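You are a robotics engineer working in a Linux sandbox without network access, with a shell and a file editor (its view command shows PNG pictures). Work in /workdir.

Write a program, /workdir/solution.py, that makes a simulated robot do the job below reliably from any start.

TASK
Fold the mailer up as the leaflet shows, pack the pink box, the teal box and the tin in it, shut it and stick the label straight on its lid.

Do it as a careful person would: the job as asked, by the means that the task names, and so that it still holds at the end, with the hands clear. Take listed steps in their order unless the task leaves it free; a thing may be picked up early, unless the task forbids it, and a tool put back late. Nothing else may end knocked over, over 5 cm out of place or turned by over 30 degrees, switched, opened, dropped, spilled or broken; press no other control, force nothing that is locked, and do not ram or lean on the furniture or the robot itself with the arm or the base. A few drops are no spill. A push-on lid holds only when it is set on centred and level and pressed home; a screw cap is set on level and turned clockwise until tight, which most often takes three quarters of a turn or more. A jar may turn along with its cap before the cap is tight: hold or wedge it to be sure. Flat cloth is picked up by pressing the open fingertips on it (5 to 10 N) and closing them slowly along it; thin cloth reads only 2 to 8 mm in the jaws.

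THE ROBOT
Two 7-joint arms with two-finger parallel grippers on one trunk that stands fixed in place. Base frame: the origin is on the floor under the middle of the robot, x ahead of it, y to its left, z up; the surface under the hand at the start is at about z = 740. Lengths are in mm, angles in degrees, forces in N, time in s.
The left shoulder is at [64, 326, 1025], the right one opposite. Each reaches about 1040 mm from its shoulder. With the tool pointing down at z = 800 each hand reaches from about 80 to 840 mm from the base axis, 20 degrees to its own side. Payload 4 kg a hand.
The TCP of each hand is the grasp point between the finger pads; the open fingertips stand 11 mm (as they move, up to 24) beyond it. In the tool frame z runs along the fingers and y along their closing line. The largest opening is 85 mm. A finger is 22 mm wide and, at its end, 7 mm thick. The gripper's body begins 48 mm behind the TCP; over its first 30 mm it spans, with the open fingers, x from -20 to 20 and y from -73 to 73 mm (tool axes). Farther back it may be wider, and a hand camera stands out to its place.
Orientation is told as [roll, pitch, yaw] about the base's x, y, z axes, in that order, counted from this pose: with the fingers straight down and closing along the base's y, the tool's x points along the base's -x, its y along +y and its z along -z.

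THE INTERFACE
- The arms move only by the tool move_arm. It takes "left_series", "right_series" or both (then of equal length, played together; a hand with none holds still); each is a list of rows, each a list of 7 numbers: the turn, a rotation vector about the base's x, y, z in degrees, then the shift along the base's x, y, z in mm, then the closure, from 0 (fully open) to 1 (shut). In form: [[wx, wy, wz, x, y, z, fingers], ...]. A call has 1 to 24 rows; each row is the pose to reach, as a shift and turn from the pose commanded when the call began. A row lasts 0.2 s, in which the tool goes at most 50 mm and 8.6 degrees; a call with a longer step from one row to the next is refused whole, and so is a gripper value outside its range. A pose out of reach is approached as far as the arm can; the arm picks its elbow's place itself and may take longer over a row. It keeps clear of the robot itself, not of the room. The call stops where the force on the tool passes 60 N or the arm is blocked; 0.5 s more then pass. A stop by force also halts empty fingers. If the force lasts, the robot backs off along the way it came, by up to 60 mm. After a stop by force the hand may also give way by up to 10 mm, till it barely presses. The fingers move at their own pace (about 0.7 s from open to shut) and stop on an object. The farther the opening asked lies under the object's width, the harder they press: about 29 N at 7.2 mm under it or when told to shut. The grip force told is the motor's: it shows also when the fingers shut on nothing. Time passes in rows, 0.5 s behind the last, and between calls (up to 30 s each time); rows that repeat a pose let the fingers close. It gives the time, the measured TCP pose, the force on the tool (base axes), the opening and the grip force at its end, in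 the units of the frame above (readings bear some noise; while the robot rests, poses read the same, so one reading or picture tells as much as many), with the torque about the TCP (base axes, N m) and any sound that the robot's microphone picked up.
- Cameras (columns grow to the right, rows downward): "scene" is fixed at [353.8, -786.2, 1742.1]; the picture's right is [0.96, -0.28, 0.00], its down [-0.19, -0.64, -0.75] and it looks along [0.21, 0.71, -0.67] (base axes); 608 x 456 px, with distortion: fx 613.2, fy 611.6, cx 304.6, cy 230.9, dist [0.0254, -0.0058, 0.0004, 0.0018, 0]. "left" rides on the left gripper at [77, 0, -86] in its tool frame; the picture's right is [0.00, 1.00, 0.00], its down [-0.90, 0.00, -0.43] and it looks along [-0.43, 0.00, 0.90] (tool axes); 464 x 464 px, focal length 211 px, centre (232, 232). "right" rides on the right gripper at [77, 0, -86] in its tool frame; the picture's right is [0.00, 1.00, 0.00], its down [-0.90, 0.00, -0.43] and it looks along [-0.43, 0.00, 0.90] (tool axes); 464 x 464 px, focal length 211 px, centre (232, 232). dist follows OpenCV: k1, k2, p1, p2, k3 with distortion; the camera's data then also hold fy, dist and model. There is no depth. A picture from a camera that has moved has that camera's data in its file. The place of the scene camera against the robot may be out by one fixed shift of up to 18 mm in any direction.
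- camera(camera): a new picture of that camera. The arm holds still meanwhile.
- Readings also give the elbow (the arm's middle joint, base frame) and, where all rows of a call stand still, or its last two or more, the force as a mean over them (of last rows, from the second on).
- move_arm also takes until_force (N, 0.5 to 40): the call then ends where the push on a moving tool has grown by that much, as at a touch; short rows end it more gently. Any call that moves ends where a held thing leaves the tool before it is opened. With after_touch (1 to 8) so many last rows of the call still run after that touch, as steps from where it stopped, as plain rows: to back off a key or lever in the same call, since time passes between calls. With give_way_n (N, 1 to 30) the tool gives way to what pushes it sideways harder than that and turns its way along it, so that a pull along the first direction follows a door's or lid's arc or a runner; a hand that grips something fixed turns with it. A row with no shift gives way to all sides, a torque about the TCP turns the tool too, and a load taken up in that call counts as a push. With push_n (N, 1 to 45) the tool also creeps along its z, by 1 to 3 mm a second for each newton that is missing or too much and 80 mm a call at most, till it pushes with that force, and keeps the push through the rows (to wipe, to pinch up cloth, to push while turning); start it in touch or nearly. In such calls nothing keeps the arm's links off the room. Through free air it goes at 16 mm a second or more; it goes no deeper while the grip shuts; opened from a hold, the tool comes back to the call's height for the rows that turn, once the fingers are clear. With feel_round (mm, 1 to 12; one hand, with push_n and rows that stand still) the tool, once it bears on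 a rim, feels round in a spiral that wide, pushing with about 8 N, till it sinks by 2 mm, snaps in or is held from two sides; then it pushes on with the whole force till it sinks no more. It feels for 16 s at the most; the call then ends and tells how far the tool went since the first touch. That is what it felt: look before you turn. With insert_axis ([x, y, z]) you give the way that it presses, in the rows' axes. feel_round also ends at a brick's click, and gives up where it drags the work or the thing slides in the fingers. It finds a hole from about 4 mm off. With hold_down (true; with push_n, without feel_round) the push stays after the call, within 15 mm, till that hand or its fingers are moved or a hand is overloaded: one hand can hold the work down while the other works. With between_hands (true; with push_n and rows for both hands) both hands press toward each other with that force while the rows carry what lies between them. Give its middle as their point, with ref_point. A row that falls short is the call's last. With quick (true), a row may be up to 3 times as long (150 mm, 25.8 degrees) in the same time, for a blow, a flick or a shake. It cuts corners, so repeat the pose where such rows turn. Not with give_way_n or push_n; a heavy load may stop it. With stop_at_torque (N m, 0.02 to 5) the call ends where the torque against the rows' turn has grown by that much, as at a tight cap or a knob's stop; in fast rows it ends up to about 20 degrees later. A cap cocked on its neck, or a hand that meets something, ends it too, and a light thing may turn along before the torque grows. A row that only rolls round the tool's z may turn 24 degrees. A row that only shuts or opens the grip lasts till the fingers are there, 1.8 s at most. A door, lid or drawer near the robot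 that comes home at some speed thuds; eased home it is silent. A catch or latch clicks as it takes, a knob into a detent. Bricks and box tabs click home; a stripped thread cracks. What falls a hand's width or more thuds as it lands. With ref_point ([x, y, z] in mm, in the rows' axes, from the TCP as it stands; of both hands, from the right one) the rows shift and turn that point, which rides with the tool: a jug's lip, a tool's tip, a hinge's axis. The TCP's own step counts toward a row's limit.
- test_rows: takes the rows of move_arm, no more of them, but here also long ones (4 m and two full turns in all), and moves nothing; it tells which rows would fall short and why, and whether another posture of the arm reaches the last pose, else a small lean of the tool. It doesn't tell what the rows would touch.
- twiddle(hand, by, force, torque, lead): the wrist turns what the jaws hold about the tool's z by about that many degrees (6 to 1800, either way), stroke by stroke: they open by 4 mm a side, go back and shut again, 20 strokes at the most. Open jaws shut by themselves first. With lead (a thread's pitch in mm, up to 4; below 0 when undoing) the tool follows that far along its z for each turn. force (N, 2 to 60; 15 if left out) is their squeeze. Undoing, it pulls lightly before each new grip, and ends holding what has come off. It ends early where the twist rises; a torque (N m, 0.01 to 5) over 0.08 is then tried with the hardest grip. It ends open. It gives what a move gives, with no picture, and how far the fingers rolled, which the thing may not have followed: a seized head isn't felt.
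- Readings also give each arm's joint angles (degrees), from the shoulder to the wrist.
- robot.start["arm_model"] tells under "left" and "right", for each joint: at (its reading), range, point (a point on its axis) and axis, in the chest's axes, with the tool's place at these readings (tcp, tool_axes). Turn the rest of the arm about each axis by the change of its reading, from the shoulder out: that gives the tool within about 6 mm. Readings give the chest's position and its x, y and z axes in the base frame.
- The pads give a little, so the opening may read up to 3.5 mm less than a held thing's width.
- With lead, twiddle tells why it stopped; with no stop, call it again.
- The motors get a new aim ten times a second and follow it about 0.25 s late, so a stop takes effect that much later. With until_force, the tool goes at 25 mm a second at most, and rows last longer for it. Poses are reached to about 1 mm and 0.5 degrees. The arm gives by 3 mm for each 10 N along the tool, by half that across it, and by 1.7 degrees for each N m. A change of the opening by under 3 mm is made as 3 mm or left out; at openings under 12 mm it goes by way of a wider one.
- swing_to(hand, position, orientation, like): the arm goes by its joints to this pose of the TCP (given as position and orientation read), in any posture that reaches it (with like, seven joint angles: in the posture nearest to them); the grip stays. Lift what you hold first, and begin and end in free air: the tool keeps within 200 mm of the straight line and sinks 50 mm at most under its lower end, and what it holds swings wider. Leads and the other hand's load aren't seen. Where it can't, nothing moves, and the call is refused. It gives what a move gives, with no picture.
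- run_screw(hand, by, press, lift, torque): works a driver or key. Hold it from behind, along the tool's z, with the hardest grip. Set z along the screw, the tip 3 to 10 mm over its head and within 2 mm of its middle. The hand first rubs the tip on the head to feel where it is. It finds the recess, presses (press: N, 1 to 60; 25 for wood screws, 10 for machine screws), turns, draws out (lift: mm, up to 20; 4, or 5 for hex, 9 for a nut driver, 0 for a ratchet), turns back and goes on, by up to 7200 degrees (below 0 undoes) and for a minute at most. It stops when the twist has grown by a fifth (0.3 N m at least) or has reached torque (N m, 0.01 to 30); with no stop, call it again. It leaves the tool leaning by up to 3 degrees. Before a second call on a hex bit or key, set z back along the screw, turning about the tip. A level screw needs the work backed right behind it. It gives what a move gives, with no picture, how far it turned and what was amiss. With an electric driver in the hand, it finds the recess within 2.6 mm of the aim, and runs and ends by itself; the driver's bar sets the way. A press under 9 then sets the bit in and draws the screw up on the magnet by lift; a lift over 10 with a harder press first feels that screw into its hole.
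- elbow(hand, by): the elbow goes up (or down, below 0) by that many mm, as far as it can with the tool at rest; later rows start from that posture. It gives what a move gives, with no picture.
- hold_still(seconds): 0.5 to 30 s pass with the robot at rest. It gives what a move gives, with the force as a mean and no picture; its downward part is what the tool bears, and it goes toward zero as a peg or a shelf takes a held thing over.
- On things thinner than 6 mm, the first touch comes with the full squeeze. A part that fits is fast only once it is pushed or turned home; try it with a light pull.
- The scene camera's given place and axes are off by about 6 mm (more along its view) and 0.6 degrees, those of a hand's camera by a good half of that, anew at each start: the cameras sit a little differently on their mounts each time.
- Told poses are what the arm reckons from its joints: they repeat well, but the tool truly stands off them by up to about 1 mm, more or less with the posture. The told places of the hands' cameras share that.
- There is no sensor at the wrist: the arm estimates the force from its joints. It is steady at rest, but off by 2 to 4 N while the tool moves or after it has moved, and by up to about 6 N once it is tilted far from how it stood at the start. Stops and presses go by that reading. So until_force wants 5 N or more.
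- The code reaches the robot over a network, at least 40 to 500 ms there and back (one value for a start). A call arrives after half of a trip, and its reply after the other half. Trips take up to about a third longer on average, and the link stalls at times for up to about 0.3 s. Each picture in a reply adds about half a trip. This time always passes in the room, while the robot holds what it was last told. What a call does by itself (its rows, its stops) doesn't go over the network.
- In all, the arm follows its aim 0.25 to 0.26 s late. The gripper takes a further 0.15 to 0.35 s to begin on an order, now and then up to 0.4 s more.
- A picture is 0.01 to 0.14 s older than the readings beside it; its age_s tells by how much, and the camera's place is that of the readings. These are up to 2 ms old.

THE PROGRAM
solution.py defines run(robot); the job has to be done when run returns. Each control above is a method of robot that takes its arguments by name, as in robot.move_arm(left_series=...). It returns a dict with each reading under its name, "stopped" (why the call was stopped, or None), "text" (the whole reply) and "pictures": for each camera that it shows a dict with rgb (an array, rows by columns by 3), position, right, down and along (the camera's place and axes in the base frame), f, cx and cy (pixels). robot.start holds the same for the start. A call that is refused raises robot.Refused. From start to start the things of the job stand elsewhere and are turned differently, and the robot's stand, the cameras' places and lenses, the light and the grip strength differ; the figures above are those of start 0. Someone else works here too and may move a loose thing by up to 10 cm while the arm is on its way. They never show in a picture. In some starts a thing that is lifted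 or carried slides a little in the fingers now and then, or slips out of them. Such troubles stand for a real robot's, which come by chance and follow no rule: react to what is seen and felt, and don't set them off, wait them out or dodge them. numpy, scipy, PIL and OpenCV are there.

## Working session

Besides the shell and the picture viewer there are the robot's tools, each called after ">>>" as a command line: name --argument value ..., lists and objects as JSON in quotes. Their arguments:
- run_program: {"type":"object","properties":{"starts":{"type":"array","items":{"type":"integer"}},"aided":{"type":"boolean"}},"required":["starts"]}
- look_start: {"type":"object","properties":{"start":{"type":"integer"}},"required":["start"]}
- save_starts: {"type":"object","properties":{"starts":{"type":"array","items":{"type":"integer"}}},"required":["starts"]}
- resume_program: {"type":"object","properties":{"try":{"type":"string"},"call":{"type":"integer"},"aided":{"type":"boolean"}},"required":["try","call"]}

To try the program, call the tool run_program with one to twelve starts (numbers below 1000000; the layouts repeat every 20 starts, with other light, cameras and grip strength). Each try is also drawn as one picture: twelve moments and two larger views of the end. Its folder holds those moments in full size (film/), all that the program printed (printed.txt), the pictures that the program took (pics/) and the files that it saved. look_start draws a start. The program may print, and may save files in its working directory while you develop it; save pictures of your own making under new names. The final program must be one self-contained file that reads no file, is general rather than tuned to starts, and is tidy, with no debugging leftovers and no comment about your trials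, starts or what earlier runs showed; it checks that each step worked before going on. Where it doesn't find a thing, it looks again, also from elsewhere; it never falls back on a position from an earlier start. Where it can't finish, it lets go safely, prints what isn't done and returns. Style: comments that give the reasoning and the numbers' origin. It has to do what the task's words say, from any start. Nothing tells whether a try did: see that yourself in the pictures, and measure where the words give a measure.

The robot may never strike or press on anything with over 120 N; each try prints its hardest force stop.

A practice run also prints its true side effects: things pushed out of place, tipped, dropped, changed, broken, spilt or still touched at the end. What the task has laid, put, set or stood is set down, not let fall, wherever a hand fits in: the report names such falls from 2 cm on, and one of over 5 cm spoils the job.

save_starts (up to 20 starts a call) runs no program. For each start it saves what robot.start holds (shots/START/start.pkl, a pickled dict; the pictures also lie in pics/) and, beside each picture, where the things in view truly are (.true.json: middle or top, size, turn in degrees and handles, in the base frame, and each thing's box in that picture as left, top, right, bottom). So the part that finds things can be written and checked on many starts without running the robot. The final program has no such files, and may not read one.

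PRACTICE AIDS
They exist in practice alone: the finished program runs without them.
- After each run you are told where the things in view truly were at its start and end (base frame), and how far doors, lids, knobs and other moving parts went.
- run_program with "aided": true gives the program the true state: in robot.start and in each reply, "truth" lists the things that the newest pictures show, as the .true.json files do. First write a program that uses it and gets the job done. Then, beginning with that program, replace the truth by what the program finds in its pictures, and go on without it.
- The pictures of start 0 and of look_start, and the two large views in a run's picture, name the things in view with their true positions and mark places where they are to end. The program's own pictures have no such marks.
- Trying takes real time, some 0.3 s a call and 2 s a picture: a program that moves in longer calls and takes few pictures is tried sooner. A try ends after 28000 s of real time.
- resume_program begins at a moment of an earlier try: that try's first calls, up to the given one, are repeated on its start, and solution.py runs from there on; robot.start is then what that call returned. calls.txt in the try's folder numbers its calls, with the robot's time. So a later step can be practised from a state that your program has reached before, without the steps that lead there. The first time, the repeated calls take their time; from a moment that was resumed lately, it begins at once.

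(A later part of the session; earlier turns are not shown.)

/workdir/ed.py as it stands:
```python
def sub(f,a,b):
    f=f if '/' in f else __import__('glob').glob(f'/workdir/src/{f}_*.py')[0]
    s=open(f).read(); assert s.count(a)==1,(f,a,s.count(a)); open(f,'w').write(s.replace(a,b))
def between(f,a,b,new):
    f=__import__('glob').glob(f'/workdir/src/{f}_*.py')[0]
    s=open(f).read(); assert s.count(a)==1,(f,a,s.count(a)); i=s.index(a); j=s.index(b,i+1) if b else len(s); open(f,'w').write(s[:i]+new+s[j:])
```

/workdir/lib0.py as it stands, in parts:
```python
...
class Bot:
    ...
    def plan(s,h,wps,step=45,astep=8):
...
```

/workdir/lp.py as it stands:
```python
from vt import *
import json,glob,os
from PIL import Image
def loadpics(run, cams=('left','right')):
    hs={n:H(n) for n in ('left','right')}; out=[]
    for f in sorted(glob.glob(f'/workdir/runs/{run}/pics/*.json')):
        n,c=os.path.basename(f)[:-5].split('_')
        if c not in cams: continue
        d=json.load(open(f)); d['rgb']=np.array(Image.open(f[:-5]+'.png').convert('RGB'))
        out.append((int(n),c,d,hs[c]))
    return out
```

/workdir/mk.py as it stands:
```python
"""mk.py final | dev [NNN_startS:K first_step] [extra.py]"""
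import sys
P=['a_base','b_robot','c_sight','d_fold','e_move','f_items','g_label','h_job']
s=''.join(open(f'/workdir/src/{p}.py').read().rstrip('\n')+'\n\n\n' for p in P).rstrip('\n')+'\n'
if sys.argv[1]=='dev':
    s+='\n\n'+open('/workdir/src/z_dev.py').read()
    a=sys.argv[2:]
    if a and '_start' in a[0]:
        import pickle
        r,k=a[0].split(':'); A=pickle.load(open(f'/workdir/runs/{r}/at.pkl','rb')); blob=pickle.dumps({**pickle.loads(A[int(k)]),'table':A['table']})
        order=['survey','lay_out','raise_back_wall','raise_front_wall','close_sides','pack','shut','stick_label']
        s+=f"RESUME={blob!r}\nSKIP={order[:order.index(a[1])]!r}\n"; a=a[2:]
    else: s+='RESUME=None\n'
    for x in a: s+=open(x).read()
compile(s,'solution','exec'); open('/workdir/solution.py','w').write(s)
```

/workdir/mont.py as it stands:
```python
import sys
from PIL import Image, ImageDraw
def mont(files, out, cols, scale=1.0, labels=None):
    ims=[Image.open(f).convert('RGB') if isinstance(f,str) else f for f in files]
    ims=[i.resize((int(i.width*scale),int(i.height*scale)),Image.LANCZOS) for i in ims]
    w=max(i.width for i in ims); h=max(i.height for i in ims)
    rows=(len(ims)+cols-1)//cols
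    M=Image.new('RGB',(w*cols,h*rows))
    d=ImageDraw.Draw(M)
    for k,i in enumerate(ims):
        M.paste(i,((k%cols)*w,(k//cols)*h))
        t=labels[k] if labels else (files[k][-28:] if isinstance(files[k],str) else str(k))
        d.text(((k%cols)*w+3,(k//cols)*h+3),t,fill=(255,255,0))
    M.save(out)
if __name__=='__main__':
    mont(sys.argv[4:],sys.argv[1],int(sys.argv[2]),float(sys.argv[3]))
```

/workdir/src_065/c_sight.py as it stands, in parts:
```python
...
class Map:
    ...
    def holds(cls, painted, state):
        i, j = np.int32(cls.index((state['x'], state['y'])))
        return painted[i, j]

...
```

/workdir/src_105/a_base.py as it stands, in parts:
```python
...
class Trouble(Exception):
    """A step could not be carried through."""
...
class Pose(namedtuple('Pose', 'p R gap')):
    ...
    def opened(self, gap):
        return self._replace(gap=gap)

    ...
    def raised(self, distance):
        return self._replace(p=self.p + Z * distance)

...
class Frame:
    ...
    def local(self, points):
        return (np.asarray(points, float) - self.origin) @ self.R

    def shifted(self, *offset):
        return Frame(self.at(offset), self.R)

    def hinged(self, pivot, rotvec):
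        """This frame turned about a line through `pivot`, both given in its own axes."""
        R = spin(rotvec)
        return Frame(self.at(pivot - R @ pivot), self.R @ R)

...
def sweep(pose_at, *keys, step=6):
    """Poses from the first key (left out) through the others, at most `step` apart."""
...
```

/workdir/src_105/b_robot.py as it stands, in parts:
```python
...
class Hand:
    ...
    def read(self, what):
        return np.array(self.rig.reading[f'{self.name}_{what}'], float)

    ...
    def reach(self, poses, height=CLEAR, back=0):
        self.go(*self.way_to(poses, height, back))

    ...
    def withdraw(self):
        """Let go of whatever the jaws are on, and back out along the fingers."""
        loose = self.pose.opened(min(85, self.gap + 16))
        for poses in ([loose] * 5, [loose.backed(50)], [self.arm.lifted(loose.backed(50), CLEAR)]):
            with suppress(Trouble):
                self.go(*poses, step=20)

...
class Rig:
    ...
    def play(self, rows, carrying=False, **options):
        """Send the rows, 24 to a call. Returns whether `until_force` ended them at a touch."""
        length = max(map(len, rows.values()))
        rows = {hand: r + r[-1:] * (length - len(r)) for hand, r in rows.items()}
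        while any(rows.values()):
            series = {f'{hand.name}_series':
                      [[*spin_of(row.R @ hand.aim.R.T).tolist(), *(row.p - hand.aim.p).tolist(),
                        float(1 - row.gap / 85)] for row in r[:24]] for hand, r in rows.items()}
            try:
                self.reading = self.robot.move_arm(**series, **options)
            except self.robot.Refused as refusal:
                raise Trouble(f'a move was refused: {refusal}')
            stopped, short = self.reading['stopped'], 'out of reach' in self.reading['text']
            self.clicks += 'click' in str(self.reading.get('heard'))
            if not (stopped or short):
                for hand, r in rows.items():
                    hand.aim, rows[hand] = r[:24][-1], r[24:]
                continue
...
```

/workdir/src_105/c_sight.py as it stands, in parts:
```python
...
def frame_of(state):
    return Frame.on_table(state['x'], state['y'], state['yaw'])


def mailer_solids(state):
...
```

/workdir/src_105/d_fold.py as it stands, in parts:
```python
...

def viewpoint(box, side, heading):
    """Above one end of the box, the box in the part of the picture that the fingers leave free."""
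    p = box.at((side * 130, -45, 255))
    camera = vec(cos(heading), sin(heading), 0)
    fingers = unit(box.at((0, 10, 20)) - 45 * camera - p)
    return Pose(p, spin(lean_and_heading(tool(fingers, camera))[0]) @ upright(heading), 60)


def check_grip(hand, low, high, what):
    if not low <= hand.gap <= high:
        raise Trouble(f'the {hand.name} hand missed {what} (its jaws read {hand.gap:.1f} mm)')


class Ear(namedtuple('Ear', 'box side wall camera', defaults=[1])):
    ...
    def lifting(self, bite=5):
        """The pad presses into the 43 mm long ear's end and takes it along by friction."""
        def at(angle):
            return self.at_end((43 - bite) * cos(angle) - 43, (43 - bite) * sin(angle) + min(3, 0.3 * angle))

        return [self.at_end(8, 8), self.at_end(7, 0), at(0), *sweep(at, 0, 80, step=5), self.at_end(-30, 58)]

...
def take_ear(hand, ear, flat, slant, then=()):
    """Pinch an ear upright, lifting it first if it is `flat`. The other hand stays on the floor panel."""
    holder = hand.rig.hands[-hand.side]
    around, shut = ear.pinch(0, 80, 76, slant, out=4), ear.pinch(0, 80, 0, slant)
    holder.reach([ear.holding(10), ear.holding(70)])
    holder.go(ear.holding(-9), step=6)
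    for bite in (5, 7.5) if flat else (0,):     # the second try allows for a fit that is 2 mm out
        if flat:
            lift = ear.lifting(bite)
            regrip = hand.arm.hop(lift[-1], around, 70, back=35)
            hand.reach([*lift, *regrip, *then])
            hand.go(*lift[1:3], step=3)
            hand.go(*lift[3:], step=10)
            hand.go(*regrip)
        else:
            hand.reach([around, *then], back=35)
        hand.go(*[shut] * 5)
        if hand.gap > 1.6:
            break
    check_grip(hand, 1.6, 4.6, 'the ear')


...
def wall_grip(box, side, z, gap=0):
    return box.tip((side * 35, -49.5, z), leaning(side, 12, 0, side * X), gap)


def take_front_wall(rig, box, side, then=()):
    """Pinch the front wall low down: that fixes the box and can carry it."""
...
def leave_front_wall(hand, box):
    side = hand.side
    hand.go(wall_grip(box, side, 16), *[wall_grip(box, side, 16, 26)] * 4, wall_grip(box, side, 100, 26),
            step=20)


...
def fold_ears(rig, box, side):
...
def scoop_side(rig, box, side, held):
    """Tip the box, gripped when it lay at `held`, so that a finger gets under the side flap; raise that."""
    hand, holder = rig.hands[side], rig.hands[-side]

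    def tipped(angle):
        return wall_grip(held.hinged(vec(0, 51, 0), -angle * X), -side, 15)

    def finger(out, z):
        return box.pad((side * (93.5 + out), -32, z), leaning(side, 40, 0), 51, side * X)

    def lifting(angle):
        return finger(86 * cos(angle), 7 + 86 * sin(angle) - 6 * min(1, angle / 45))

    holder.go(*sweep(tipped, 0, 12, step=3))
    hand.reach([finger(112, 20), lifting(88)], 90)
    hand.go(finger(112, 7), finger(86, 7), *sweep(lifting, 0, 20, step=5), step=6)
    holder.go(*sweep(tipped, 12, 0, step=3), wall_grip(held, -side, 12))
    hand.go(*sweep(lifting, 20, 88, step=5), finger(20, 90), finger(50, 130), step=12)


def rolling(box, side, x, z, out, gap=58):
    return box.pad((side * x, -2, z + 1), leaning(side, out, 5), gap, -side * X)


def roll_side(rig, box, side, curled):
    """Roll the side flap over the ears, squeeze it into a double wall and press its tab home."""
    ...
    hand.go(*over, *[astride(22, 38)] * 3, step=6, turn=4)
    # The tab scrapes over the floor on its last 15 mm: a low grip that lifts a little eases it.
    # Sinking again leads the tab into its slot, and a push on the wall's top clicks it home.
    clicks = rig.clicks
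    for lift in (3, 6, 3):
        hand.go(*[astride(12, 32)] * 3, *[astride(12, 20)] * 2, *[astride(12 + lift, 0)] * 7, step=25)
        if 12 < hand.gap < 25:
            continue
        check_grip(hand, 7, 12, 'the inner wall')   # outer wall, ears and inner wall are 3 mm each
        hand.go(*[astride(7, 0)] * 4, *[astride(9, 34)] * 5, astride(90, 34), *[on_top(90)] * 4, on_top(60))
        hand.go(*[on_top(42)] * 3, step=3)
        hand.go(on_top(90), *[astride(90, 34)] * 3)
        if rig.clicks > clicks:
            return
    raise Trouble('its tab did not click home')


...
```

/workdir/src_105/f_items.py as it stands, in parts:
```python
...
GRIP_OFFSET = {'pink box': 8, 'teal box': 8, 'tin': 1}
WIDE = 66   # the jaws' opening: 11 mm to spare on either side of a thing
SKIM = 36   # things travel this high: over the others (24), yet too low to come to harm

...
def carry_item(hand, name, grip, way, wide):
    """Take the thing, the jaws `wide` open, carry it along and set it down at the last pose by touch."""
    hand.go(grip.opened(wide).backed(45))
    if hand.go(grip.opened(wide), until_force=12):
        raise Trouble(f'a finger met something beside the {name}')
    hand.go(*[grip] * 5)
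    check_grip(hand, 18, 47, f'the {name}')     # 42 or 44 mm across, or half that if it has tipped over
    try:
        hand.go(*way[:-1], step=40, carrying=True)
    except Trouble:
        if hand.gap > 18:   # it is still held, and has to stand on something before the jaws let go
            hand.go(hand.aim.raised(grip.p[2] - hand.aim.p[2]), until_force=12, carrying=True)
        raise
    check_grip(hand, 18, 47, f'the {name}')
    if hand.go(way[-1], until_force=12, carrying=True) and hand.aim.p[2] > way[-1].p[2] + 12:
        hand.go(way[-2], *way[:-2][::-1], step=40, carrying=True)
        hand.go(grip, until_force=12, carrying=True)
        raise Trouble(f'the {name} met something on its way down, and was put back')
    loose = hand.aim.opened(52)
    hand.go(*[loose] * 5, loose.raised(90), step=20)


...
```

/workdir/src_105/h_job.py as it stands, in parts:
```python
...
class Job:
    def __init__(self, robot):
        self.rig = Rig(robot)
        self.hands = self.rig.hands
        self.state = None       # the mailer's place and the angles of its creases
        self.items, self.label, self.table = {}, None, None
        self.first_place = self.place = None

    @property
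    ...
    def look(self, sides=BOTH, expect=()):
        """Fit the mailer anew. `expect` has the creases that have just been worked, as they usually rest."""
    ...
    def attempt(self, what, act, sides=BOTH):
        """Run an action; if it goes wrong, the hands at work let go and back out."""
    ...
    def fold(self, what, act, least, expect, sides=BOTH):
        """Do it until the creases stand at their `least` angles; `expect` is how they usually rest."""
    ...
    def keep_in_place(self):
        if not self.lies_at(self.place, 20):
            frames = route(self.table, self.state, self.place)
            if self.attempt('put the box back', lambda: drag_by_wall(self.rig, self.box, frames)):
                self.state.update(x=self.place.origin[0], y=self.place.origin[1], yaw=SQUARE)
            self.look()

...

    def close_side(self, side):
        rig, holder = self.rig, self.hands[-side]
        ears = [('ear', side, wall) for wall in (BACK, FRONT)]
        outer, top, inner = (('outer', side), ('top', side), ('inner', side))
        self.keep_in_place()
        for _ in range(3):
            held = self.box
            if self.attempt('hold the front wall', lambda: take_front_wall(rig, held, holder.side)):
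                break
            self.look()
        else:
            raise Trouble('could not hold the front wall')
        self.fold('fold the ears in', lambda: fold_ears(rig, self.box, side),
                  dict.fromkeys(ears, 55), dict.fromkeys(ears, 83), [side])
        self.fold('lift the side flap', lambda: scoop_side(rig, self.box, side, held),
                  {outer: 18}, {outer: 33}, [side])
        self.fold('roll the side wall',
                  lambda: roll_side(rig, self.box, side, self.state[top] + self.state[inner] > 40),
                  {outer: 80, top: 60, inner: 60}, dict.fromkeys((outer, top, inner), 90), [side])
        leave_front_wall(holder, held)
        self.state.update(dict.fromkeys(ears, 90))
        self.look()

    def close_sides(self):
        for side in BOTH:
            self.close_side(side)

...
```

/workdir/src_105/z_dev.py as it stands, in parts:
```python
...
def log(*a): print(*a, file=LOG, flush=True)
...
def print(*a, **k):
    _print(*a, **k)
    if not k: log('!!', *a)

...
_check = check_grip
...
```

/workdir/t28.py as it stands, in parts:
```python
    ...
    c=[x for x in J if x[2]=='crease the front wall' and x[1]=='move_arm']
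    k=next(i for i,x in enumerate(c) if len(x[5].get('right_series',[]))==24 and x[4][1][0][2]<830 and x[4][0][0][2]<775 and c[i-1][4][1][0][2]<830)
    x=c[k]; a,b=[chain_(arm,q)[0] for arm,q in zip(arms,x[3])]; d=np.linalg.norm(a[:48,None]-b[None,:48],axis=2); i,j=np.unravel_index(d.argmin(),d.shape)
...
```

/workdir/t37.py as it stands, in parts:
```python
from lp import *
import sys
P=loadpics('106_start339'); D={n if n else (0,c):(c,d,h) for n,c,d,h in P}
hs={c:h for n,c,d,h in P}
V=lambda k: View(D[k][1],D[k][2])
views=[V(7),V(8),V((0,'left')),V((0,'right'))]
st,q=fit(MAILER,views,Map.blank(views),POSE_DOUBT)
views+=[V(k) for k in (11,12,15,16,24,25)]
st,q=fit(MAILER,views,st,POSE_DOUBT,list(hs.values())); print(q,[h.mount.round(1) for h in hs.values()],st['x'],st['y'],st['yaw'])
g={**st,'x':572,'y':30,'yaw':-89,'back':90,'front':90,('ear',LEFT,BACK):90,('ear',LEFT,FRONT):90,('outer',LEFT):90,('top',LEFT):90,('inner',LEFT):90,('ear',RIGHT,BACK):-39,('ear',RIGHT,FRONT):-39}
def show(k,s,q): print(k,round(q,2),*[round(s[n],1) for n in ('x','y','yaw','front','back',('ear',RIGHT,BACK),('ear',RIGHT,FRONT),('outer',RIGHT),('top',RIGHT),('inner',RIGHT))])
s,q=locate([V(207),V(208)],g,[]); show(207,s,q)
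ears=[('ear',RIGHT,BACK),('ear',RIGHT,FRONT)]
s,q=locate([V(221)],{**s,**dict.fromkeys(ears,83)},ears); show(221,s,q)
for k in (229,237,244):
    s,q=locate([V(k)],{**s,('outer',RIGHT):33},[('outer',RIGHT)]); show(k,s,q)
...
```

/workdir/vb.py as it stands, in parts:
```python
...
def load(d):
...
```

>>> resume_program --try "106_start339" --call 186 --aided true

```text
start 339: the program ran to its end; ended at 572 s after 3 calls; force stops 0; side effects: rp mailer front is still touched; rp mailer right inner is still touched; picture: runs/110_start339/film.png
truly, at the start (base frame, mm): mailer middle [622.0, -50.0, 741.0], turned -116.0 degrees; pink box middle [642.0, 189.0, 752.0], turned -85.0 degrees; mailer inside top [625.0, -52.0, 743.0], turned -116.0 degrees; teal box middle [688.0, 360.0, 752.0], turned -120.0 degrees; tin middle [738.0, 207.0, 750.0], turned 164.0 degrees; label middle [664.0, -349.0, 816.0], turned -69.0 degrees; mailer right inner wall middle [545.0, -205.0, 741.0], turned to 0.0 degrees (shut 90.0, open 0.0); mailer right wall top middle [557.0, -181.0, 741.0], turned to 0.0 degrees (shut 90.0, open 0.0); mailer right outer wall middle [569.0, -156.0, 741.0], turned to -0.0 degrees (shut 90.0, open 0.0); mailer right front ear middle [507.0, -118.0, 741.0], turned to -0.0 degrees (shut 90.0, open 0.0); mailer right back ear middle [637.0, -182.0, 741.0], turned to 0.0 degrees (shut 90.0, open 0.0); mailer front wall middle [556.0, -18.0, 741.0], turned to 0.0 degrees (shut 90.0, open 0.0); mailer right lid wing middle [709.0, -205.0, 741.0], turned to 0.0 degrees (shut 90.0, open 0.0); mailer back wall middle [688.0, -84.0, 741.0], turned to -0.0 degrees (shut 90.0, open 0.0); label feeder middle [713.0, -330.0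, 777.0], turned -69.0 degrees; mailer lid middle [753.0, -116.0, 741.0], turned to -0.0 degrees (shut 90.0, open 0.0)
truly, at the end (base frame, mm): mailer middle [575.0, 28.0, 753.0], turned -88.0 degrees; pink box middle [760.0, 294.0, 752.0], turned -86.0 degrees; mailer inside top [580.0, 28.0, 753.0], turned -88.0 degrees; teal box middle [688.0, 360.0, 752.0], turned -120.0 degrees; tin middle [784.0, 385.0, 750.0], turned 163.0 degrees; label middle [664.0, -349.0, 816.0], turned -69.0 degrees; mailer front wall middle [532.0, 27.0, 786.0], turned to 90.3 degrees (shut 90.0, open 0.0); mailer right inner wall middle [586.0, -140.0, 778.0], turned to 6.4 degrees (shut 90.0, open 0.0); mailer right wall top middle [583.0, -116.0, 766.0], turned to 7.5 degrees (shut 90.0, open 0.0); mailer left inner wall middle [577.0, 115.0, 776.0], turned to 85.7 degrees (shut 90.0, open 0.0); mailer left wall top middle [582.0, 119.0, 800.0], turned to 93.4 degrees (shut 90.0, open 0.0); mailer left outer wall middle [577.0, 122.0, 776.0], turned to 89.4 degrees (shut 90.0, open 0.0); mailer right outer wall middle [580.0, -89.0, 759.0], turned to 13.3 degrees (shut 90.0, open 0.0); mailer right front ear middle [555.0, -64.0, 781.0], turned to 86.0 degrees (shut 90.0, open 0.0); mailer right back ear middle [611.0, -64.0, 770.0], turned to 82.2 degrees (shut 90.0, open 0.0); mailer back wall middle [629.0, 30.0, 767.0], turned to 89.1 degrees (shut 90.0, open 0.0)
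truly, parts that move: mailer right inner wall turns from 90 (shut) to 0 (open) degrees: 0 at the start, 0 to 6.4 on the way, 6.4 at the end; mailer right wall top turns from 90 (shut) to 0 (open) degrees: 0 at the start, 0 to 7.5 on the way, 7.5 at the end; mailer right outer wall turns from 90 (shut) to 0 (open) degrees: -0 at the start, -0 to 13.5 on the way, 13.3 at the end; mailer right front ear turns from 90 (shut) to 0 (open) degrees: -0 at the start, -0 to 86.1 on the way, 86 at the end; mailer right back ear turns from 90 (shut) to 0 (open) degrees: 0 at the start, 0 to 82.2 on the way, 82.2 at the end; mailer front wall turns from 90 (shut) to 0 (open) degrees: 0 at the start, 0 to 90.3 on the way, 90.3 at the end; mailer right lid wing turns from 90 (shut) to 0 (open) degrees: 0 at the start, 0 to 0 on the way, 0 at the end; mailer back wall turns from 90 (shut) to 0 (open) degrees: -0 at the start, -0 to 89.1 on the way, 89.1 at the end
left [533.4, 66.0, 798.7] [-12.0, -12.0, -85.5] [-1.5, 0.0, -0.9] 3.2 32.8 [27.5, 50.6, 13.7, 79.2, -30.0, 61.7, -94.4]
right [547.4, -140.2, 807.2] [39.8, 0.1, 1.7] [0.9, -0.1, -0.5] 50.8 0.6 [23.9, 54.7, 41.3, 98.0, -77.1, 77.5, -123.6]
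None t: 569.9
left_position: [533.4, 66.0, 798.7]
left_orientation: [-12.0, -12.0, -85.5]
left_contact_force: [-1.5, 0.0, -0.9]
left_ft_torque: [0.07, -0.17, -0.05]
left_finger_gap: 3.2
left_grasp_force: 3
{'name': 'mailer', 'centre': [575.0, 28.0, 753.0], 'yaw': -88.0, 'tilt': 12}
{'name': 'mailer right outer wall', 'centre': [580.0, -89.0, 759.0], 'now': 13.3}
{'name': 'mailer right inner wall', 'centre': [586.0, -140.0, 778.0], 'now': 6.4}
{'name': 'mailer front wall', 'centre': [532.0, 27.0, 786.0], 'now': 90.3}
```

>>> resume_program --try "106_start339" --call 187 --aided true

```text
start 339: the program ran to its end; ended at 574 s after 3 calls; force stops 0; side effects: rp mailer front is still touched; rp mailer right inner is still touched; picture: runs/111_start339/film.png
truly, at the start (base frame, mm): mailer middle [622.0, -50.0, 741.0], turned -116.0 degrees; pink box middle [642.0, 189.0, 752.0], turned -85.0 degrees; mailer inside top [625.0, -52.0, 743.0], turned -116.0 degrees; teal box middle [688.0, 360.0, 752.0], turned -120.0 degrees; tin middle [738.0, 207.0, 750.0], turned 164.0 degrees; label middle [664.0, -349.0, 816.0], turned -69.0 degrees; mailer right inner wall middle [545.0, -205.0, 741.0], turned to 0.0 degrees (shut 90.0, open 0.0); mailer right wall top middle [557.0, -181.0, 741.0], turned to 0.0 degrees (shut 90.0, open 0.0); mailer right outer wall middle [569.0, -156.0, 741.0], turned to -0.0 degrees (shut 90.0, open 0.0); mailer right front ear middle [507.0, -118.0, 741.0], turned to -0.0 degrees (shut 90.0, open 0.0); mailer right back ear middle [637.0, -182.0, 741.0], turned to 0.0 degrees (shut 90.0, open 0.0); mailer front wall middle [556.0, -18.0, 741.0], turned to 0.0 degrees (shut 90.0, open 0.0); mailer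 right lid wing middle [709.0, -205.0, 741.0], turned to 0.0 degrees (shut 90.0, open 0.0); mailer back wall middle [688.0, -84.0, 741.0], turned to -0.0 degrees (shut 90.0, open 0.0); label feeder middle [713.0, -330.0, 777.0], turned -69.0 degrees; mailer lid middle [753.0, -116.0, 741.0], turned to -0.0 degrees (shut 90.0, open 0.0)
truly, at the end (base frame, mm): mailer middle [575.0, 27.0, 742.0], turned -87.0 degrees; pink box middle [760.0, 294.0, 752.0], turned -86.0 degrees; mailer inside top [579.0, 28.0, 743.0], turned -87.0 degrees; teal box middle [688.0, 360.0, 752.0], turned -120.0 degrees; tin middle [784.0, 385.0, 750.0], turned 163.0 degrees; label middle [664.0, -349.0, 816.0], turned -69.0 degrees; mailer front wall middle [525.0, 25.0, 766.0], turned to 90.1 degrees (shut 90.0, open 0.0); mailer right inner wall middle [582.0, -137.0, 776.0], turned to 6.8 degrees (shut 90.0, open 0.0); mailer right wall top middle [581.0, -115.0, 761.0], turned to 7.9 degrees (shut 90.0, open 0.0); mailer left inner wall middle [571.0, 114.0, 767.0], turned to 85.7 degrees (shut 90.0, open 0.0); mailer left wall top middle [571.0, 118.0, 791.0], turned to 93.4 degrees (shut 90.0, open 0.0); mailer left outer wall middle [571.0, 121.0, 766.0], turned to 89.4 degrees (shut 90.0, open 0.0); mailer right outer wall middle [580.0, -89.0, 751.0], turned to 20.6 degrees (shut 90.0, open 0.0); mailer right front ear middle [550.0, -65.0, 765.0], turned to 86.0 degrees (shut 90.0, open 0.0); mailer right back ear middle [608.0, -64.0, 766.0], turned to 82.2 degrees (shut 90.0, open 0.0); mailer back wall middle [624.0, 30.0, 767.0], turned to 89.1 degrees (shut 90.0, open 0.0)
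truly, parts that move: mailer right inner wall turns from 90 (shut) to 0 (open) degrees: 0 at the start, 0 to 6.8 on the way, 6.8 at the end; mailer right wall top turns from 90 (shut) to 0 (open) degrees: 0 at the start, 0 to 7.9 on the way, 7.9 at the end; mailer right outer wall turns from 90 (shut) to 0 (open) degrees: -0 at the start, -0 to 20.6 on the way, 20.6 at the end; mailer right front ear turns from 90 (shut) to 0 (open) degrees: -0 at the start, -0 to 86.1 on the way, 86 at the end; mailer right back ear turns from 90 (shut) to 0 (open) degrees: 0 at the start, 0 to 82.2 on the way, 82.2 at the end; mailer front wall turns from 90 (shut) to 0 (open) degrees: 0 at the start, 0 to 90.3 on the way, 90.1 at the end; mailer right lid wing turns from 90 (shut) to 0 (open) degrees: 0 at the start, 0 to 0 on the way, 0 at the end; mailer back wall turns from 90 (shut) to 0 (open) degrees: -0 at the start, -0 to 89.1 on the way, 89.1 at the end
left [523.4, 64.3, 779.1] [0.3, -11.9, -87.7] [0.1, -0.2, 6.7] 3.2 32.8 [31.8, 45.4, 13.1, 95.0, -32.4, 39.5, -90.1]
right [547.1, -140.4, 806.8] [39.9, 0.1, 1.7] [0.1, 0.0, -0.3] 50.8 0.5 [23.9, 54.8, 41.3, 98.0, -77.1, 77.5, -123.6]
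None t: 571.9
left_position: [523.4, 64.3, 779.1]
left_orientation: [0.3, -11.9, -87.7]
left_contact_force: [0.1, -0.2, 6.7]
left_ft_torque: [0.14, -0.09, 0.17]
left_finger_gap: 3.2
left_grasp_force: 32.8

{'name': 'mailer', 'centre': [575.0, 27.0, 742.0], 'yaw': -87.0, 'tilt': 0}
{'name': 'mailer right outer wall', 'centre': [580.0, -89.0, 751.0], 'now': 20.6}
{'name': 'mailer right inner wall', 'centre': [582.0, -137.0, 776.0], 'now': 6.8}
{'name': 'mailer front wall', 'centre': [525.0, 25.0, 766.0], 'now': 90.1}
```

>>> resume_program --try "106_start339" --call 189 --aided true

```text
start 339: the program ran to its end; ended at 581 s after 3 calls; force stops 0; side effects: rp mailer front is still touched; picture: runs/112_start339/film.png
truly, at the start (base frame, mm): mailer middle [622.0, -50.0, 741.0], turned -116.0 degrees; pink box middle [642.0, 189.0, 752.0], turned -85.0 degrees; mailer inside top [625.0, -52.0, 743.0], turned -116.0 degrees; teal box middle [688.0, 360.0, 752.0], turned -120.0 degrees; tin middle [738.0, 207.0, 750.0], turned 164.0 degrees; label middle [664.0, -349.0, 816.0], turned -69.0 degrees; mailer right inner wall middle [545.0, -205.0, 741.0], turned to 0.0 degrees (shut 90.0, open 0.0); mailer right wall top middle [557.0, -181.0, 741.0], turned to 0.0 degrees (shut 90.0, open 0.0); mailer right outer wall middle [569.0, -156.0, 741.0], turned to -0.0 degrees (shut 90.0, open 0.0); mailer right front ear middle [507.0, -118.0, 741.0], turned to -0.0 degrees (shut 90.0, open 0.0); mailer right back ear middle [637.0, -182.0, 741.0], turned to 0.0 degrees (shut 90.0, open 0.0); mailer front wall middle [556.0, -18.0, 741.0], turned to 0.0 degrees (shut 90.0, open 0.0); mailer right lid wing middle [709.0, -205.0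, 741.0], turned to 0.0 degrees (shut 90.0, open 0.0); mailer back wall middle [688.0, -84.0, 741.0], turned to -0.0 degrees (shut 90.0, open 0.0); label feeder middle [713.0, -330.0, 777.0], turned -69.0 degrees; mailer lid middle [753.0, -116.0, 741.0], turned to -0.0 degrees (shut 90.0, open 0.0)
truly, at the end (base frame, mm): mailer middle [575.0, 27.0, 742.0], turned -88.0 degrees; pink box middle [760.0, 294.0, 752.0], turned -86.0 degrees; mailer inside top [579.0, 27.0, 743.0], turned -88.0 degrees; teal box middle [688.0, 360.0, 752.0], turned -120.0 degrees; tin middle [784.0, 385.0, 750.0], turned 163.0 degrees; label middle [664.0, -349.0, 816.0], turned -69.0 degrees; mailer front wall middle [525.0, 25.0, 766.0], turned to 89.8 degrees (shut 90.0, open 0.0); mailer left inner wall middle [572.0, 113.0, 766.0], turned to 85.7 degrees (shut 90.0, open 0.0); mailer left wall top middle [571.0, 117.0, 790.0], turned to 93.4 degrees (shut 90.0, open 0.0); mailer left outer wall middle [571.0, 120.0, 766.0], turned to 89.4 degrees (shut 90.0, open 0.0); mailer back wall middle [625.0, 29.0, 766.0], turned to 89.1 degrees (shut 90.0, open 0.0); mailer lid middle [625.0, 29.0, 839.0], turned to 0.2 degrees (shut 90.0, open 0.0); mailer left lid wing middle [622.0, 128.0, 839.0], turned to 0.0 degrees (shut 90.0, open 0.0); mailer right front ear middle [549.0, -65.0, 765.0], turned to 86.1 degrees (shut 90.0, open 0.0); mailer right back ear middle [607.0, -64.0, 765.0], turned to 83.2 degrees (shut 90.0, open 0.0); mailer right outer wall middle [579.0, -86.0, 757.0], turned to 37.4 degrees (shut 90.0, open 0.0)
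truly, parts that move: mailer right inner wall turns from 90 (shut) to 0 (open) degrees: 0 at the start, 0 to 6.8 on the way, 1.1 at the end; mailer right wall top turns from 90 (shut) to 0 (open) degrees: 0 at the start, 0 to 7.9 on the way, 7.9 at the end; mailer right outer wall turns from 90 (shut) to 0 (open) degrees: -0 at the start, -0 to 37.5 on the way, 37.4 at the end; mailer right front ear turns from 90 (shut) to 0 (open) degrees: -0 at the start, -0 to 86.1 on the way, 86.1 at the end; mailer right back ear turns from 90 (shut) to 0 (open) degrees: 0 at the start, 0 to 83.2 on the way, 83.2 at the end; mailer front wall turns from 90 (shut) to 0 (open) degrees: 0 at the start, 0 to 90.3 on the way, 89.8 at the end; mailer right lid wing turns from 90 (shut) to 0 (open) degrees: 0 at the start, 0 to 0 on the way, 0 at the end; mailer back wall turns from 90 (shut) to 0 (open) degrees: -0 at the start, -0 to 89.1 on the way, 89.1 at the end
left [523.5, 64.2, 779.1] [0.4, -11.8, -88.1] [-1.0, -1.7, 5.7] 2.8 32.8 [31.8, 45.4, 13.1, 94.9, -32.2, 39.5, -90.0]
right [528.9, -101.4, 996.2] [28.9, -21.3, -4.1] [1.4, 0.5, 0.8] 59.6 0.0 [56.6, 21.9, 57.7, 111.0, -64.2, 49.8, -142.1]
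None t: 579.1
left_position: [523.5, 64.2, 779.1]
left_orientation: [0.4, -11.8, -88.1]
left_contact_force: [-1.0, -1.7, 5.7]
left_ft_torque: [0.38, -0.29, -0.04]
left_finger_gap: 2.8
left_grasp_force: 32.
{'name': 'mailer', 'centre': [575.0, 27.0, 742.0], 'yaw': -88.0, 'tilt': 0}
{'name': 'mailer right outer wall', 'centre': [579.0, -86.0, 757.0], 'now': 37.4}
{'name': 'mailer front wall', 'centre': [525.0, 25.0, 766.0], 'now': 89.8}
```

```bash
cd /workdir && cat >> t37.py <<'E'
def solids(s):
    b=frame_of(s); t=b.shifted(0,0,s['z']).hinged(vec(0,51,0),vec(-s['tx'],s['ty'],0))
    return [t.at(b.local(so)) for so in mailer_solids(s)]
M=MAILER._replace(solids=solids)
for k in (221,229,237,244,262,277,286):
    s0={**s,'z':0,'tx':0,'ty':0,'x':575,'y':28,('outer',RIGHT):0 if k<240 else 30,('top',RIGHT):0,('inner',RIGHT):0}
    if k==262: s0.update({('outer',RIGHT):65,('top',RIGHT):60,('inner',RIGHT):50})
    if k==277: s0.update({('outer',RIGHT):40,('top',RIGHT):60,('inner',RIGHT):60})
    if k==286: s0.update({('outer',RIGHT):10,('top',RIGHT):110,('inner',RIGHT):60})
    for _ in range(2): s0,q=fit(M,[V(k)],s0,{**POSE_DOUBT,'z':5,'tx':5,'ty':5,('outer',RIGHT):15,('top',RIGHT):15,('inner',RIGHT):15})
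    show(k,s0,q); print('    z,tx,ty',[round(s0[n],1) for n in ('z','tx','ty')])
E
python3 t37.py | tail -14; python3 - <<'E'
from PIL import Image
from mont import mont
P='runs/106_start339/pics/'
ims=[Image.open(P+f'{n}_right.png').crop((200,80,340,200)) for n in (221,229,237,244)]+[Image.open(P+f'{n}_right.png').crop((80,90,220,210)) for n in (244,262,277,286)]
mont(ims,'v/m.png',4,2.8)
E
```

```text
221 0.85 574.5 28.6 -88.4 89.9 90.3 84.0 83.0 1.4 -1.3 0.2
    z,tx,ty [np.float64(-0.9), np.float64(1.3), np.float64(-0.3)]
229 0.86 582.1 30.6 -87.7 89.9 90.3 84.0 83.0 1.1 -1.6 0.4
    z,tx,ty [np.float64(1.0), np.float64(-0.5), np.float64(-0.2)]
237 0.86 581.2 29.8 -88.1 89.9 90.3 84.0 83.0 1.3 -2.0 0.6
    z,tx,ty [np.float64(1.0), np.float64(-0.5), np.float64(-0.3)]
244 0.85 581.3 34.5 -87.8 89.9 90.3 84.0 83.0 16.6 12.4 15.6
    z,tx,ty [np.float64(-0.1), np.float64(-0.1), np.float64(-0.0)]
262 0.8 582.1 30.1 -87.8 89.9 90.3 84.0 83.0 37.7 44.7 56.0
    z,tx,ty [np.float64(-1.5), np.float64(0.8), np.float64(0.2)]
277 0.79 582.6 30.2 -88.0 89.9 90.3 84.0 83.0 19.1 66.3 48.8
    z,tx,ty [np.float64(-1.1), np.float64(-1.4), np.float64(0.5)]
286 0.8 582.2 28.8 -88.1 89.9 90.3 84.0 83.0 4.2 111.1 60.8
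    z,tx,ty [np.float64(-0.5), np.float64(-0.8), np.float64(0.3)]
```

View /workdir/v/m.png

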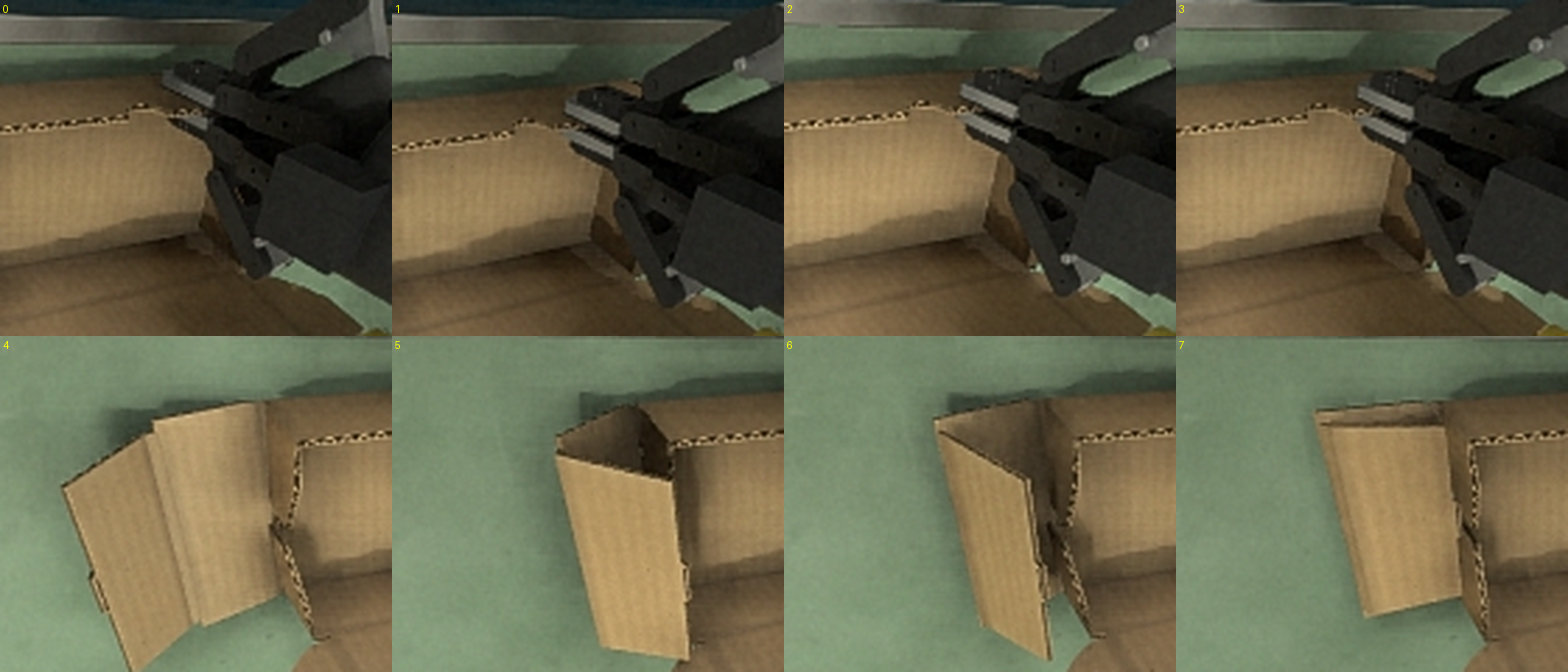

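```bash
cd /workdir && python3 - <<'E'
from ed import *
import re
sub('d','''def check_grip(hand, low, high, what):
    if not low <= hand.gap <= high:
        raise Trouble(f'the {hand.name} hand missed {what} (its jaws read {hand.gap:.1f} mm)')
''','''def holds(hand, width=CARD):
    return width[0] <= hand.gap <= width[1]


def check_grip(hand, what, width=CARD):
    if not holds(hand, width):
        raise Trouble(f'the {hand.name} hand does not have {what} (its jaws read {hand.gap:.1f} mm)')
''')
sub('d','''def viewpoint(box, side, heading):''','''CARD = (1.6, 4.6)   # what the jaws read on one layer of card


def viewpoint(box, side, heading):''')
s=open('src/d_fold.py').read()
s=re.sub(r"check_grip\(hand, 1\.6, 4\.6, ('[^']*')\)",r"check_grip(hand, \1)",s)
s=s.replace("check_grip(hand, 7, 12, 'the inner wall')   #","check_grip(hand, 'the inner wall', (7, 12))     #")
s=s.replace("        if hand.gap > 1.6:\n","        if holds(hand):\n") if False else s
open('src/d_fold.py','w').write(s)
sub('d','''    hand.reach([finger(112, 20), lifting(88)], 90)
    hand.go(finger(112, 7), finger(86, 7), *sweep(lifting, 0, 20, step=5), step=6)
    holder.go(*sweep(tipped, 12, 0, step=3), wall_grip(held, -side, 12))
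    hand.go(*sweep(lifting, 20, 88, step=5), finger(20, 90), finger(50, 130), step=12)
''','''    hand.reach([finger(112, 20), lifting(88)], 90)
    for mover, poses, step in ((hand, [finger(112, 7), finger(86, 7), *sweep(lifting, 0, 20, step=5)], 6),
                               (holder, [*sweep(tipped, 12, 0, step=3), wall_grip(held, -side, 12)], 48),
                               (hand, [*sweep(lifting, 20, 88, step=5), finger(20, 90), finger(50, 130)], 12)):
        check_grip(holder, 'the front wall')    # the tipped box may slip out
        mover.go(*poses, step=step)
''')
sub('f','''    check_grip(hand, 18, 47, f'the {name}')     # 42 or 44 mm across, or half that if it has tipped over
''','''    check_grip(hand, f'the {name}', ACROSS)
''')
sub('f','''        if hand.gap > 18:   # it is still held,''','''        if holds(hand, ACROSS):     # it is still held,''')
sub('f','''    check_grip(hand, 18, 47, f'the {name}')
''','''    check_grip(hand, f'the {name}', ACROSS)
''')
sub('f','''WIDE = 66   # the jaws' opening: 11 mm to spare on either side of a thing
SKIM = 36   # things''','''ACROSS = (18, 47)   # the things are 42 or 44 mm across, or half that if they have tipped over
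WIDE = 66           # the jaws' opening: 11 mm to spare on either side of a thing
SKIM = 36           # things''')
between('h',"    def close_side(self, side):","    def close_sides(self):",'''    def take_hold(self, holder):
        for _ in range(3):
            self.held = self.box
            if self.attempt('hold the front wall', lambda: take_front_wall(self.rig, self.held, holder.side)):
                return
            self.look()
        raise Trouble('could not hold the front wall')

    def close_side(self, side):
        rig, holder = self.rig, self.hands[-side]
        ears = [('ear', side, wall) for wall in (BACK, FRONT)]
        outer, top, inner = (('outer', side), ('top', side), ('inner', side))

        def work(what, act, least, expect):
            """The other hand keeps the front wall throughout, and takes it anew if it has slipped out."""
            def act_while_held():
                if not holds(holder):
                    holder.withdraw()
                    self.look()
                    self.take_hold(holder)
                act()

            self.fold(what, act_while_held, least, expect, [side])

        self.keep_in_place()
        self.take_hold(holder)
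        work('fold the ears in', lambda: fold_ears(rig, self.box, side),
             dict.fromkeys(ears, 55), dict.fromkeys(ears, 83))
        work('lift the side flap', lambda: scoop_side(rig, self.box, side, self.held), {outer: 18}, {outer: 33})
        work('roll the side wall',
             lambda: roll_side(rig, self.box, side, self.state[top] + self.state[inner] > 40),
             {outer: 80, top: 60, inner: 60}, dict.fromkeys((outer, top, inner), 90))
        leave_front_wall(holder, self.held)
        self.state.update(dict.fromkeys(ears, 90))
        self.look()

''')
sub('h','''        self.first_place = self.place = None
''','''        self.first_place = self.place = self.held = None    # frames of the mailer
''')
sub('src/z_dev.py','''def check_grip(hand, low, high, what):
    log(f'   grip {what} {hand.gap:.1f}'); _check(hand, low, high, what)''','''def check_grip(hand, what, *a):
    log(f'   grip {what} {hand.gap:.1f}'); _check(hand, what, *a)''')
E
python3 mk.py final; awk 'length>110{print FILENAME": "FNR": "length": "$0}' solution.py; grep -n "check_grip\|holds(" solution.py
```

```text
solution.py: 1026: 111:                                (hand, [*sweep(lifting, 20, 88, step=5), finger(20, 90), finger(50, 130)], 12)):
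solution.py: 1817: 112:         work('lift the side flap', lambda: scoop_side(rig, self.box, side, self.held), {outer: 18}, {outer: 33})
841:def holds(hand, width=CARD):
845:def check_grip(hand, what, width=CARD):
846:    if not holds(hand, width):
902:    check_grip(hand, 'the ear')
975:    check_grip(hand, 'the front wall')
1027:        check_grip(holder, 'the front wall')    # the tipped box may slip out
1065:        check_grip(hand, 'the inner wall', (7, 12))     # outer wall, ears and inner wall are 3 mm each
1087:        check_grip(hand, 'a wing')
1135:    check_grip(hand, 'the tuck flap')
1354:    check_grip(hand, f'the {name}', ACROSS)
1358:        if holds(hand, ACROSS):     # it is still held, and has to stand on something before the jaws let go
1361:    check_grip(hand, f'the {name}', ACROSS)
1805:                if not holds(holder):
```

```bash
cd /workdir && python3 - <<'E'
from ed import *
between('d',"    holder.go(*sweep(tipped, 0, 12, step=3))","def rolling(",'''    def while_held(mover, *poses, **options):
        check_grip(holder, 'the front wall')    # the tipped box may slip out
        mover.go(*poses, **options)

    holder.go(*sweep(tipped, 0, 12, step=3))
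    hand.reach([finger(112, 20), lifting(88)], 90)
    while_held(hand, finger(112, 7), finger(86, 7), *sweep(lifting, 0, 20, step=5), step=6)
    while_held(holder, *sweep(tipped, 12, 0, step=3), wall_grip(held, -side, 12))
    while_held(hand, *sweep(lifting, 20, 88, step=5), finger(20, 90), finger(50, 130), step=12)


''')
sub('h','''self.held), {outer: 18}, {outer: 33})''','''self.held),
             {outer: 18}, {outer: 33})''')
import pickle,glob,collections
C=collections.Counter()
for f in glob.glob('runs/*/joints.pkl'):
    if int(f[5:8])<80: continue
    try: J=pickle.load(open(f,'rb'))
    except Exception: continue
    for n,name,tag,j,p,kw in J:
        if tag in('fold the ears in','lift the side flap') and name=='move_arm':
            mover='right' if 'right_series' in kw else 'left'
            g=[(abs(q[0][2]-790)<14 and q[0][0]<560 and abs(abs(q[1][2])-90)<8 ,q[3]) for q in p]
            for ok,gap in g:
                if ok: C[tag,gap]+=1
print(sorted(C.items()))
E
```

```text
[(('fold the ears in', 2.6), 28), (('fold the ears in', 2.7), 54), (('fold the ears in', 2.8), 121), (('fold the ears in', 2.9), 62), (('fold the ears in', 3.0), 15), (('fold the ears in', 3.1), 4), (('fold the ears in', 3.2), 17), (('fold the ears in', 3.3), 1), (('lift the side flap', 2.6), 23), (('lift the side flap', 2.7), 39), (('lift the side flap', 2.8), 83), (('lift the side flap', 2.9), 43), (('lift the side flap', 3.0), 15), (('lift the side flap', 3.1), 7), (('lift the side flap', 3.2), 40), (('lift the side flap', 3.3), 2)]
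```

```bash
cd /workdir && cat > x_drop.py <<'E'
def EXPERIMENT(job):
    global scoop_side
    s0=scoop_side; plan=[1,3]; play0=job.rig.play; st={'n':None}
    holder=job.hands[LEFT]
    def play(rows,**k):
        r=play0(rows,**k)
        if st['n'] is not None:
            st['n']+=1
            if plan and st['n']==plan[0]:
                plan.pop(0); st['n']=None; a=holder.aim
                log('   SLIP'); holder.go(*[a.opened(12).raised(12)]*3,*[a.raised(24)]*4, a.raised(24)._replace(p=a.p+(-9,0,24)), a._replace(p=a.p+(-9,0,0)))
        return r
    job.rig.play=play
    def scoop(*a):
        st['n']=0
        try: return s0(*a)
        finally: st['n']=None
    scoop_side=scoop
    try: job.close_side(RIGHT)
    except Trouble as e: log('STOP',e)
E
python3 mk.py dev 107_start339:161 close_sides x_drop.py
```

```text
(no output)
```

>>> resume_program --try "107_start339" --call 161 --aided true

```text
start 339: the program ran to its end; ended at 688 s after 71 calls; force stops 2, the hardest at 60 N; side effects: none; picture: runs/113_start339/film.png
truly, at the start (base frame, mm): mailer middle [622.0, -50.0, 741.0], turned -116.0 degrees; pink box middle [642.0, 189.0, 752.0], turned -85.0 degrees; mailer inside top [625.0, -52.0, 743.0], turned -116.0 degrees; teal box middle [688.0, 360.0, 752.0], turned -120.0 degrees; tin middle [738.0, 207.0, 750.0], turned 164.0 degrees; label middle [664.0, -349.0, 816.0], turned -69.0 degrees; mailer right inner wall middle [545.0, -205.0, 741.0], turned to 0.0 degrees (shut 90.0, open 0.0); mailer right wall top middle [557.0, -181.0, 741.0], turned to 0.0 degrees (shut 90.0, open 0.0); mailer right outer wall middle [569.0, -156.0, 741.0], turned to -0.0 degrees (shut 90.0, open 0.0); mailer right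 front ear middle [507.0, -118.0, 741.0], turned to -0.0 degrees (shut 90.0, open 0.0); mailer right back ear middle [637.0, -182.0, 741.0], turned to 0.0 degrees (shut 90.0, open 0.0); mailer front wall middle [556.0, -18.0, 741.0], turned to 0.0 degrees (shut 90.0, open 0.0); mailer right lid wing middle [709.0, -205.0, 741.0], turned to 0.0 degrees (shut 90.0, open 0.0); mailer back wall middle [688.0, -84.0, 741.0], turned to -0.0 degrees (shut 90.0, open 0.0); label feeder middle [713.0, -330.0, 777.0], turned -69.0 degrees; mailer lid middle [753.0, -116.0, 741.0], turned to -0.0 degrees (shut 90.0, open 0.0)
truly, at the end (base frame, mm): mailer middle [578.0, 33.0, 741.0], turned -88.0 degrees; pink box middle [760.0, 295.0, 752.0], turned -85.0 degrees; mailer inside top [582.0, 34.0, 743.0], turned -88.0 degrees; teal box middle [688.0, 360.0, 752.0], turned -120.0 degrees; tin middle [783.0, 385.0, 750.0], turned 164.0 degrees; label middle [664.0, -349.0, 816.0], turned -69.0 degrees; mailer left lid wing middle [625.0, 134.0, 839.0], turned to 0.0 degrees (shut 90.0, open 0.0); mailer tuck flap middle [629.0, 35.0, 907.0], turned to 0.0 degrees (shut 90.0, open 0.0); mailer right lid wing middle [632.0, -64.0, 839.0], turned to 0.1 degrees (shut 90.0, open 0.0); mailer left wall top middle [575.0, 124.0, 790.0], turned to 93.2 degrees (shut 90.0, open 0.0); mailer right wall top middle [582.0, -57.0, 790.0], turned to 91.4 degrees (shut 90.0, open 0.0); mailer lid middle [628.0, 35.0, 838.0], turned to 0.0 degrees (shut 90.0, open 0.0); mailer left outer wall middle [575.0, 127.0, 766.0], turned to 89.4 degrees (shut 90.0, open 0.0); mailer right outer wall middle [582.0, -60.0, 766.0], turned to 89.4 degrees (shut 90.0, open 0.0); mailer left inner wall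 middle [575.0, 120.0, 766.0], turned to 85.9 degrees (shut 90.0, open 0.0); mailer right inner wall middle [581.0, -53.0, 767.0], turned to 87.8 degrees (shut 90.0, open 0.0)
truly, parts that move: mailer right inner wall turns from 90 (shut) to 0 (open) degrees: 0 at the start, -0.1 to 109.4 on the way, 87.8 at the end; mailer right wall top turns from 90 (shut) to 0 (open) degrees: 0 at the start, -0.1 to 98.4 on the way, 91.4 at the end; mailer right outer wall turns from 90 (shut) to 0 (open) degrees: -0 at the start, -0 to 90.5 on the way, 89.4 at the end; mailer right front ear turns from 90 (shut) to 0 (open) degrees: -0 at the start, -77.8 to 149.1 on the way, 89.4 at the end; mailer right back ear turns from 90 (shut) to 0 (open) degrees: 0 at the start, -76.4 to 145.4 on the way, 90 at the end; mailer front wall turns from 90 (shut) to 0 (open) degrees: 0 at the start, -1.7 to 160.5 on the way, 90 at the end; mailer right lid wing turns from 90 (shut) to 0 (open) degrees: 0 at the start, 0 to 0.1 on the way, 0.1 at the end; mailer back wall turns from 90 (shut) to 0 (open) degrees: -0 at the start, -0 to 161.9 on the way, 89.6 at the end
While trying to lift the side flap: stopped in row 20 (left hand): the force on the tool passed its limit at 60 N (the readings are from after the stop); the commanded pose is now the measured one
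While trying to lift the side flap: stopped in row 5 (left hand): the force on the tool passed its limit at 60 N (the readings are from after the stop); the commanded pose is now the measured one
While trying to lift the side flap: the left hand does not have the front wall (its jaws read 4.8 mm)
```

```bash
cd /workdir && cat runs/113*/log.txt
```

```text
== close_side (1,) #0 t=498
hold the front wall #0
   grip the front wall 2.8
fold the ears in #2
  look #12 t=546 q=0.83 573,30,-89 err 0.5,1.0,-0.0  rfe=83(85) rbe=84(84?)
lift the side flap #12
   SLIP
   grip the front wall 3.6
   grip the front wall 3.6
   grip the front wall 3.2
   stop #18 stopped in row 20 (left hand): the force on the tool passed its limit at 60 N (the readings are from after the stop); the commanded pose is now the measured one []
!! While trying to lift the side flap: stopped in row 20 (left hand): the force on the tool passed its limit at 60 N (the readings are from after the stop); the commanded pose is now the measured one
  look #23 t=572 q=0.87 579,30,-88 err 0.7,0.8,-0.4 tilt 1  row=-0(0?)
lift the side flap #23
   grip the front wall 4.4
   SLIP
   grip the front wall 3.6
   stop #28 stopped in row 5 (left hand): the force on the tool passed its limit at 60 N (the readings are from after the stop); the commanded pose is now the measured one []
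!! While trying to lift the side flap: stopped in row 5 (left hand): the force on the tool passed its limit at 60 N (the readings are from after the stop); the commanded pose is now the measured one
  look #33 t=594 q=0.86 579,30,-88 err 0.0,1.1,-0.2  row=0(1?)
lift the side flap #33
   grip the front wall 4.8
!! While trying to lift the side flap: the left hand does not have the front wall (its jaws read 4.8 mm)
  look #40 t=607 q=0.87 579,32,-88 err 0.5,0.7,-0.6  row=-0(1?)
lift the side flap #40
  look #46 t=616 q=0.90 579,33,-88 err 0.6,-1.5,-0.2 
hold the front wall #46
   grip the front wall 2.8
   grip the front wall 2.8
   grip the front wall 2.8
   grip the front wall 3.2
  look #55 t=642 q=0.83 581,32,-88 err 0.5,1.2,-0.4  row=36(18?)
roll the side wall #55
   swing right #57
   grip the inner wall 9.2
   heard #64 click
  look #67 t=679 q=0.80 581,33,-88 err 1.0,1.0,-0.6  row=92(89) rwt=90(91) riw=90(88)
  look #71 t=686 q=0.89 578,33,-88 err 1.1,-0.3,-0.0 
end 71 686.5
```

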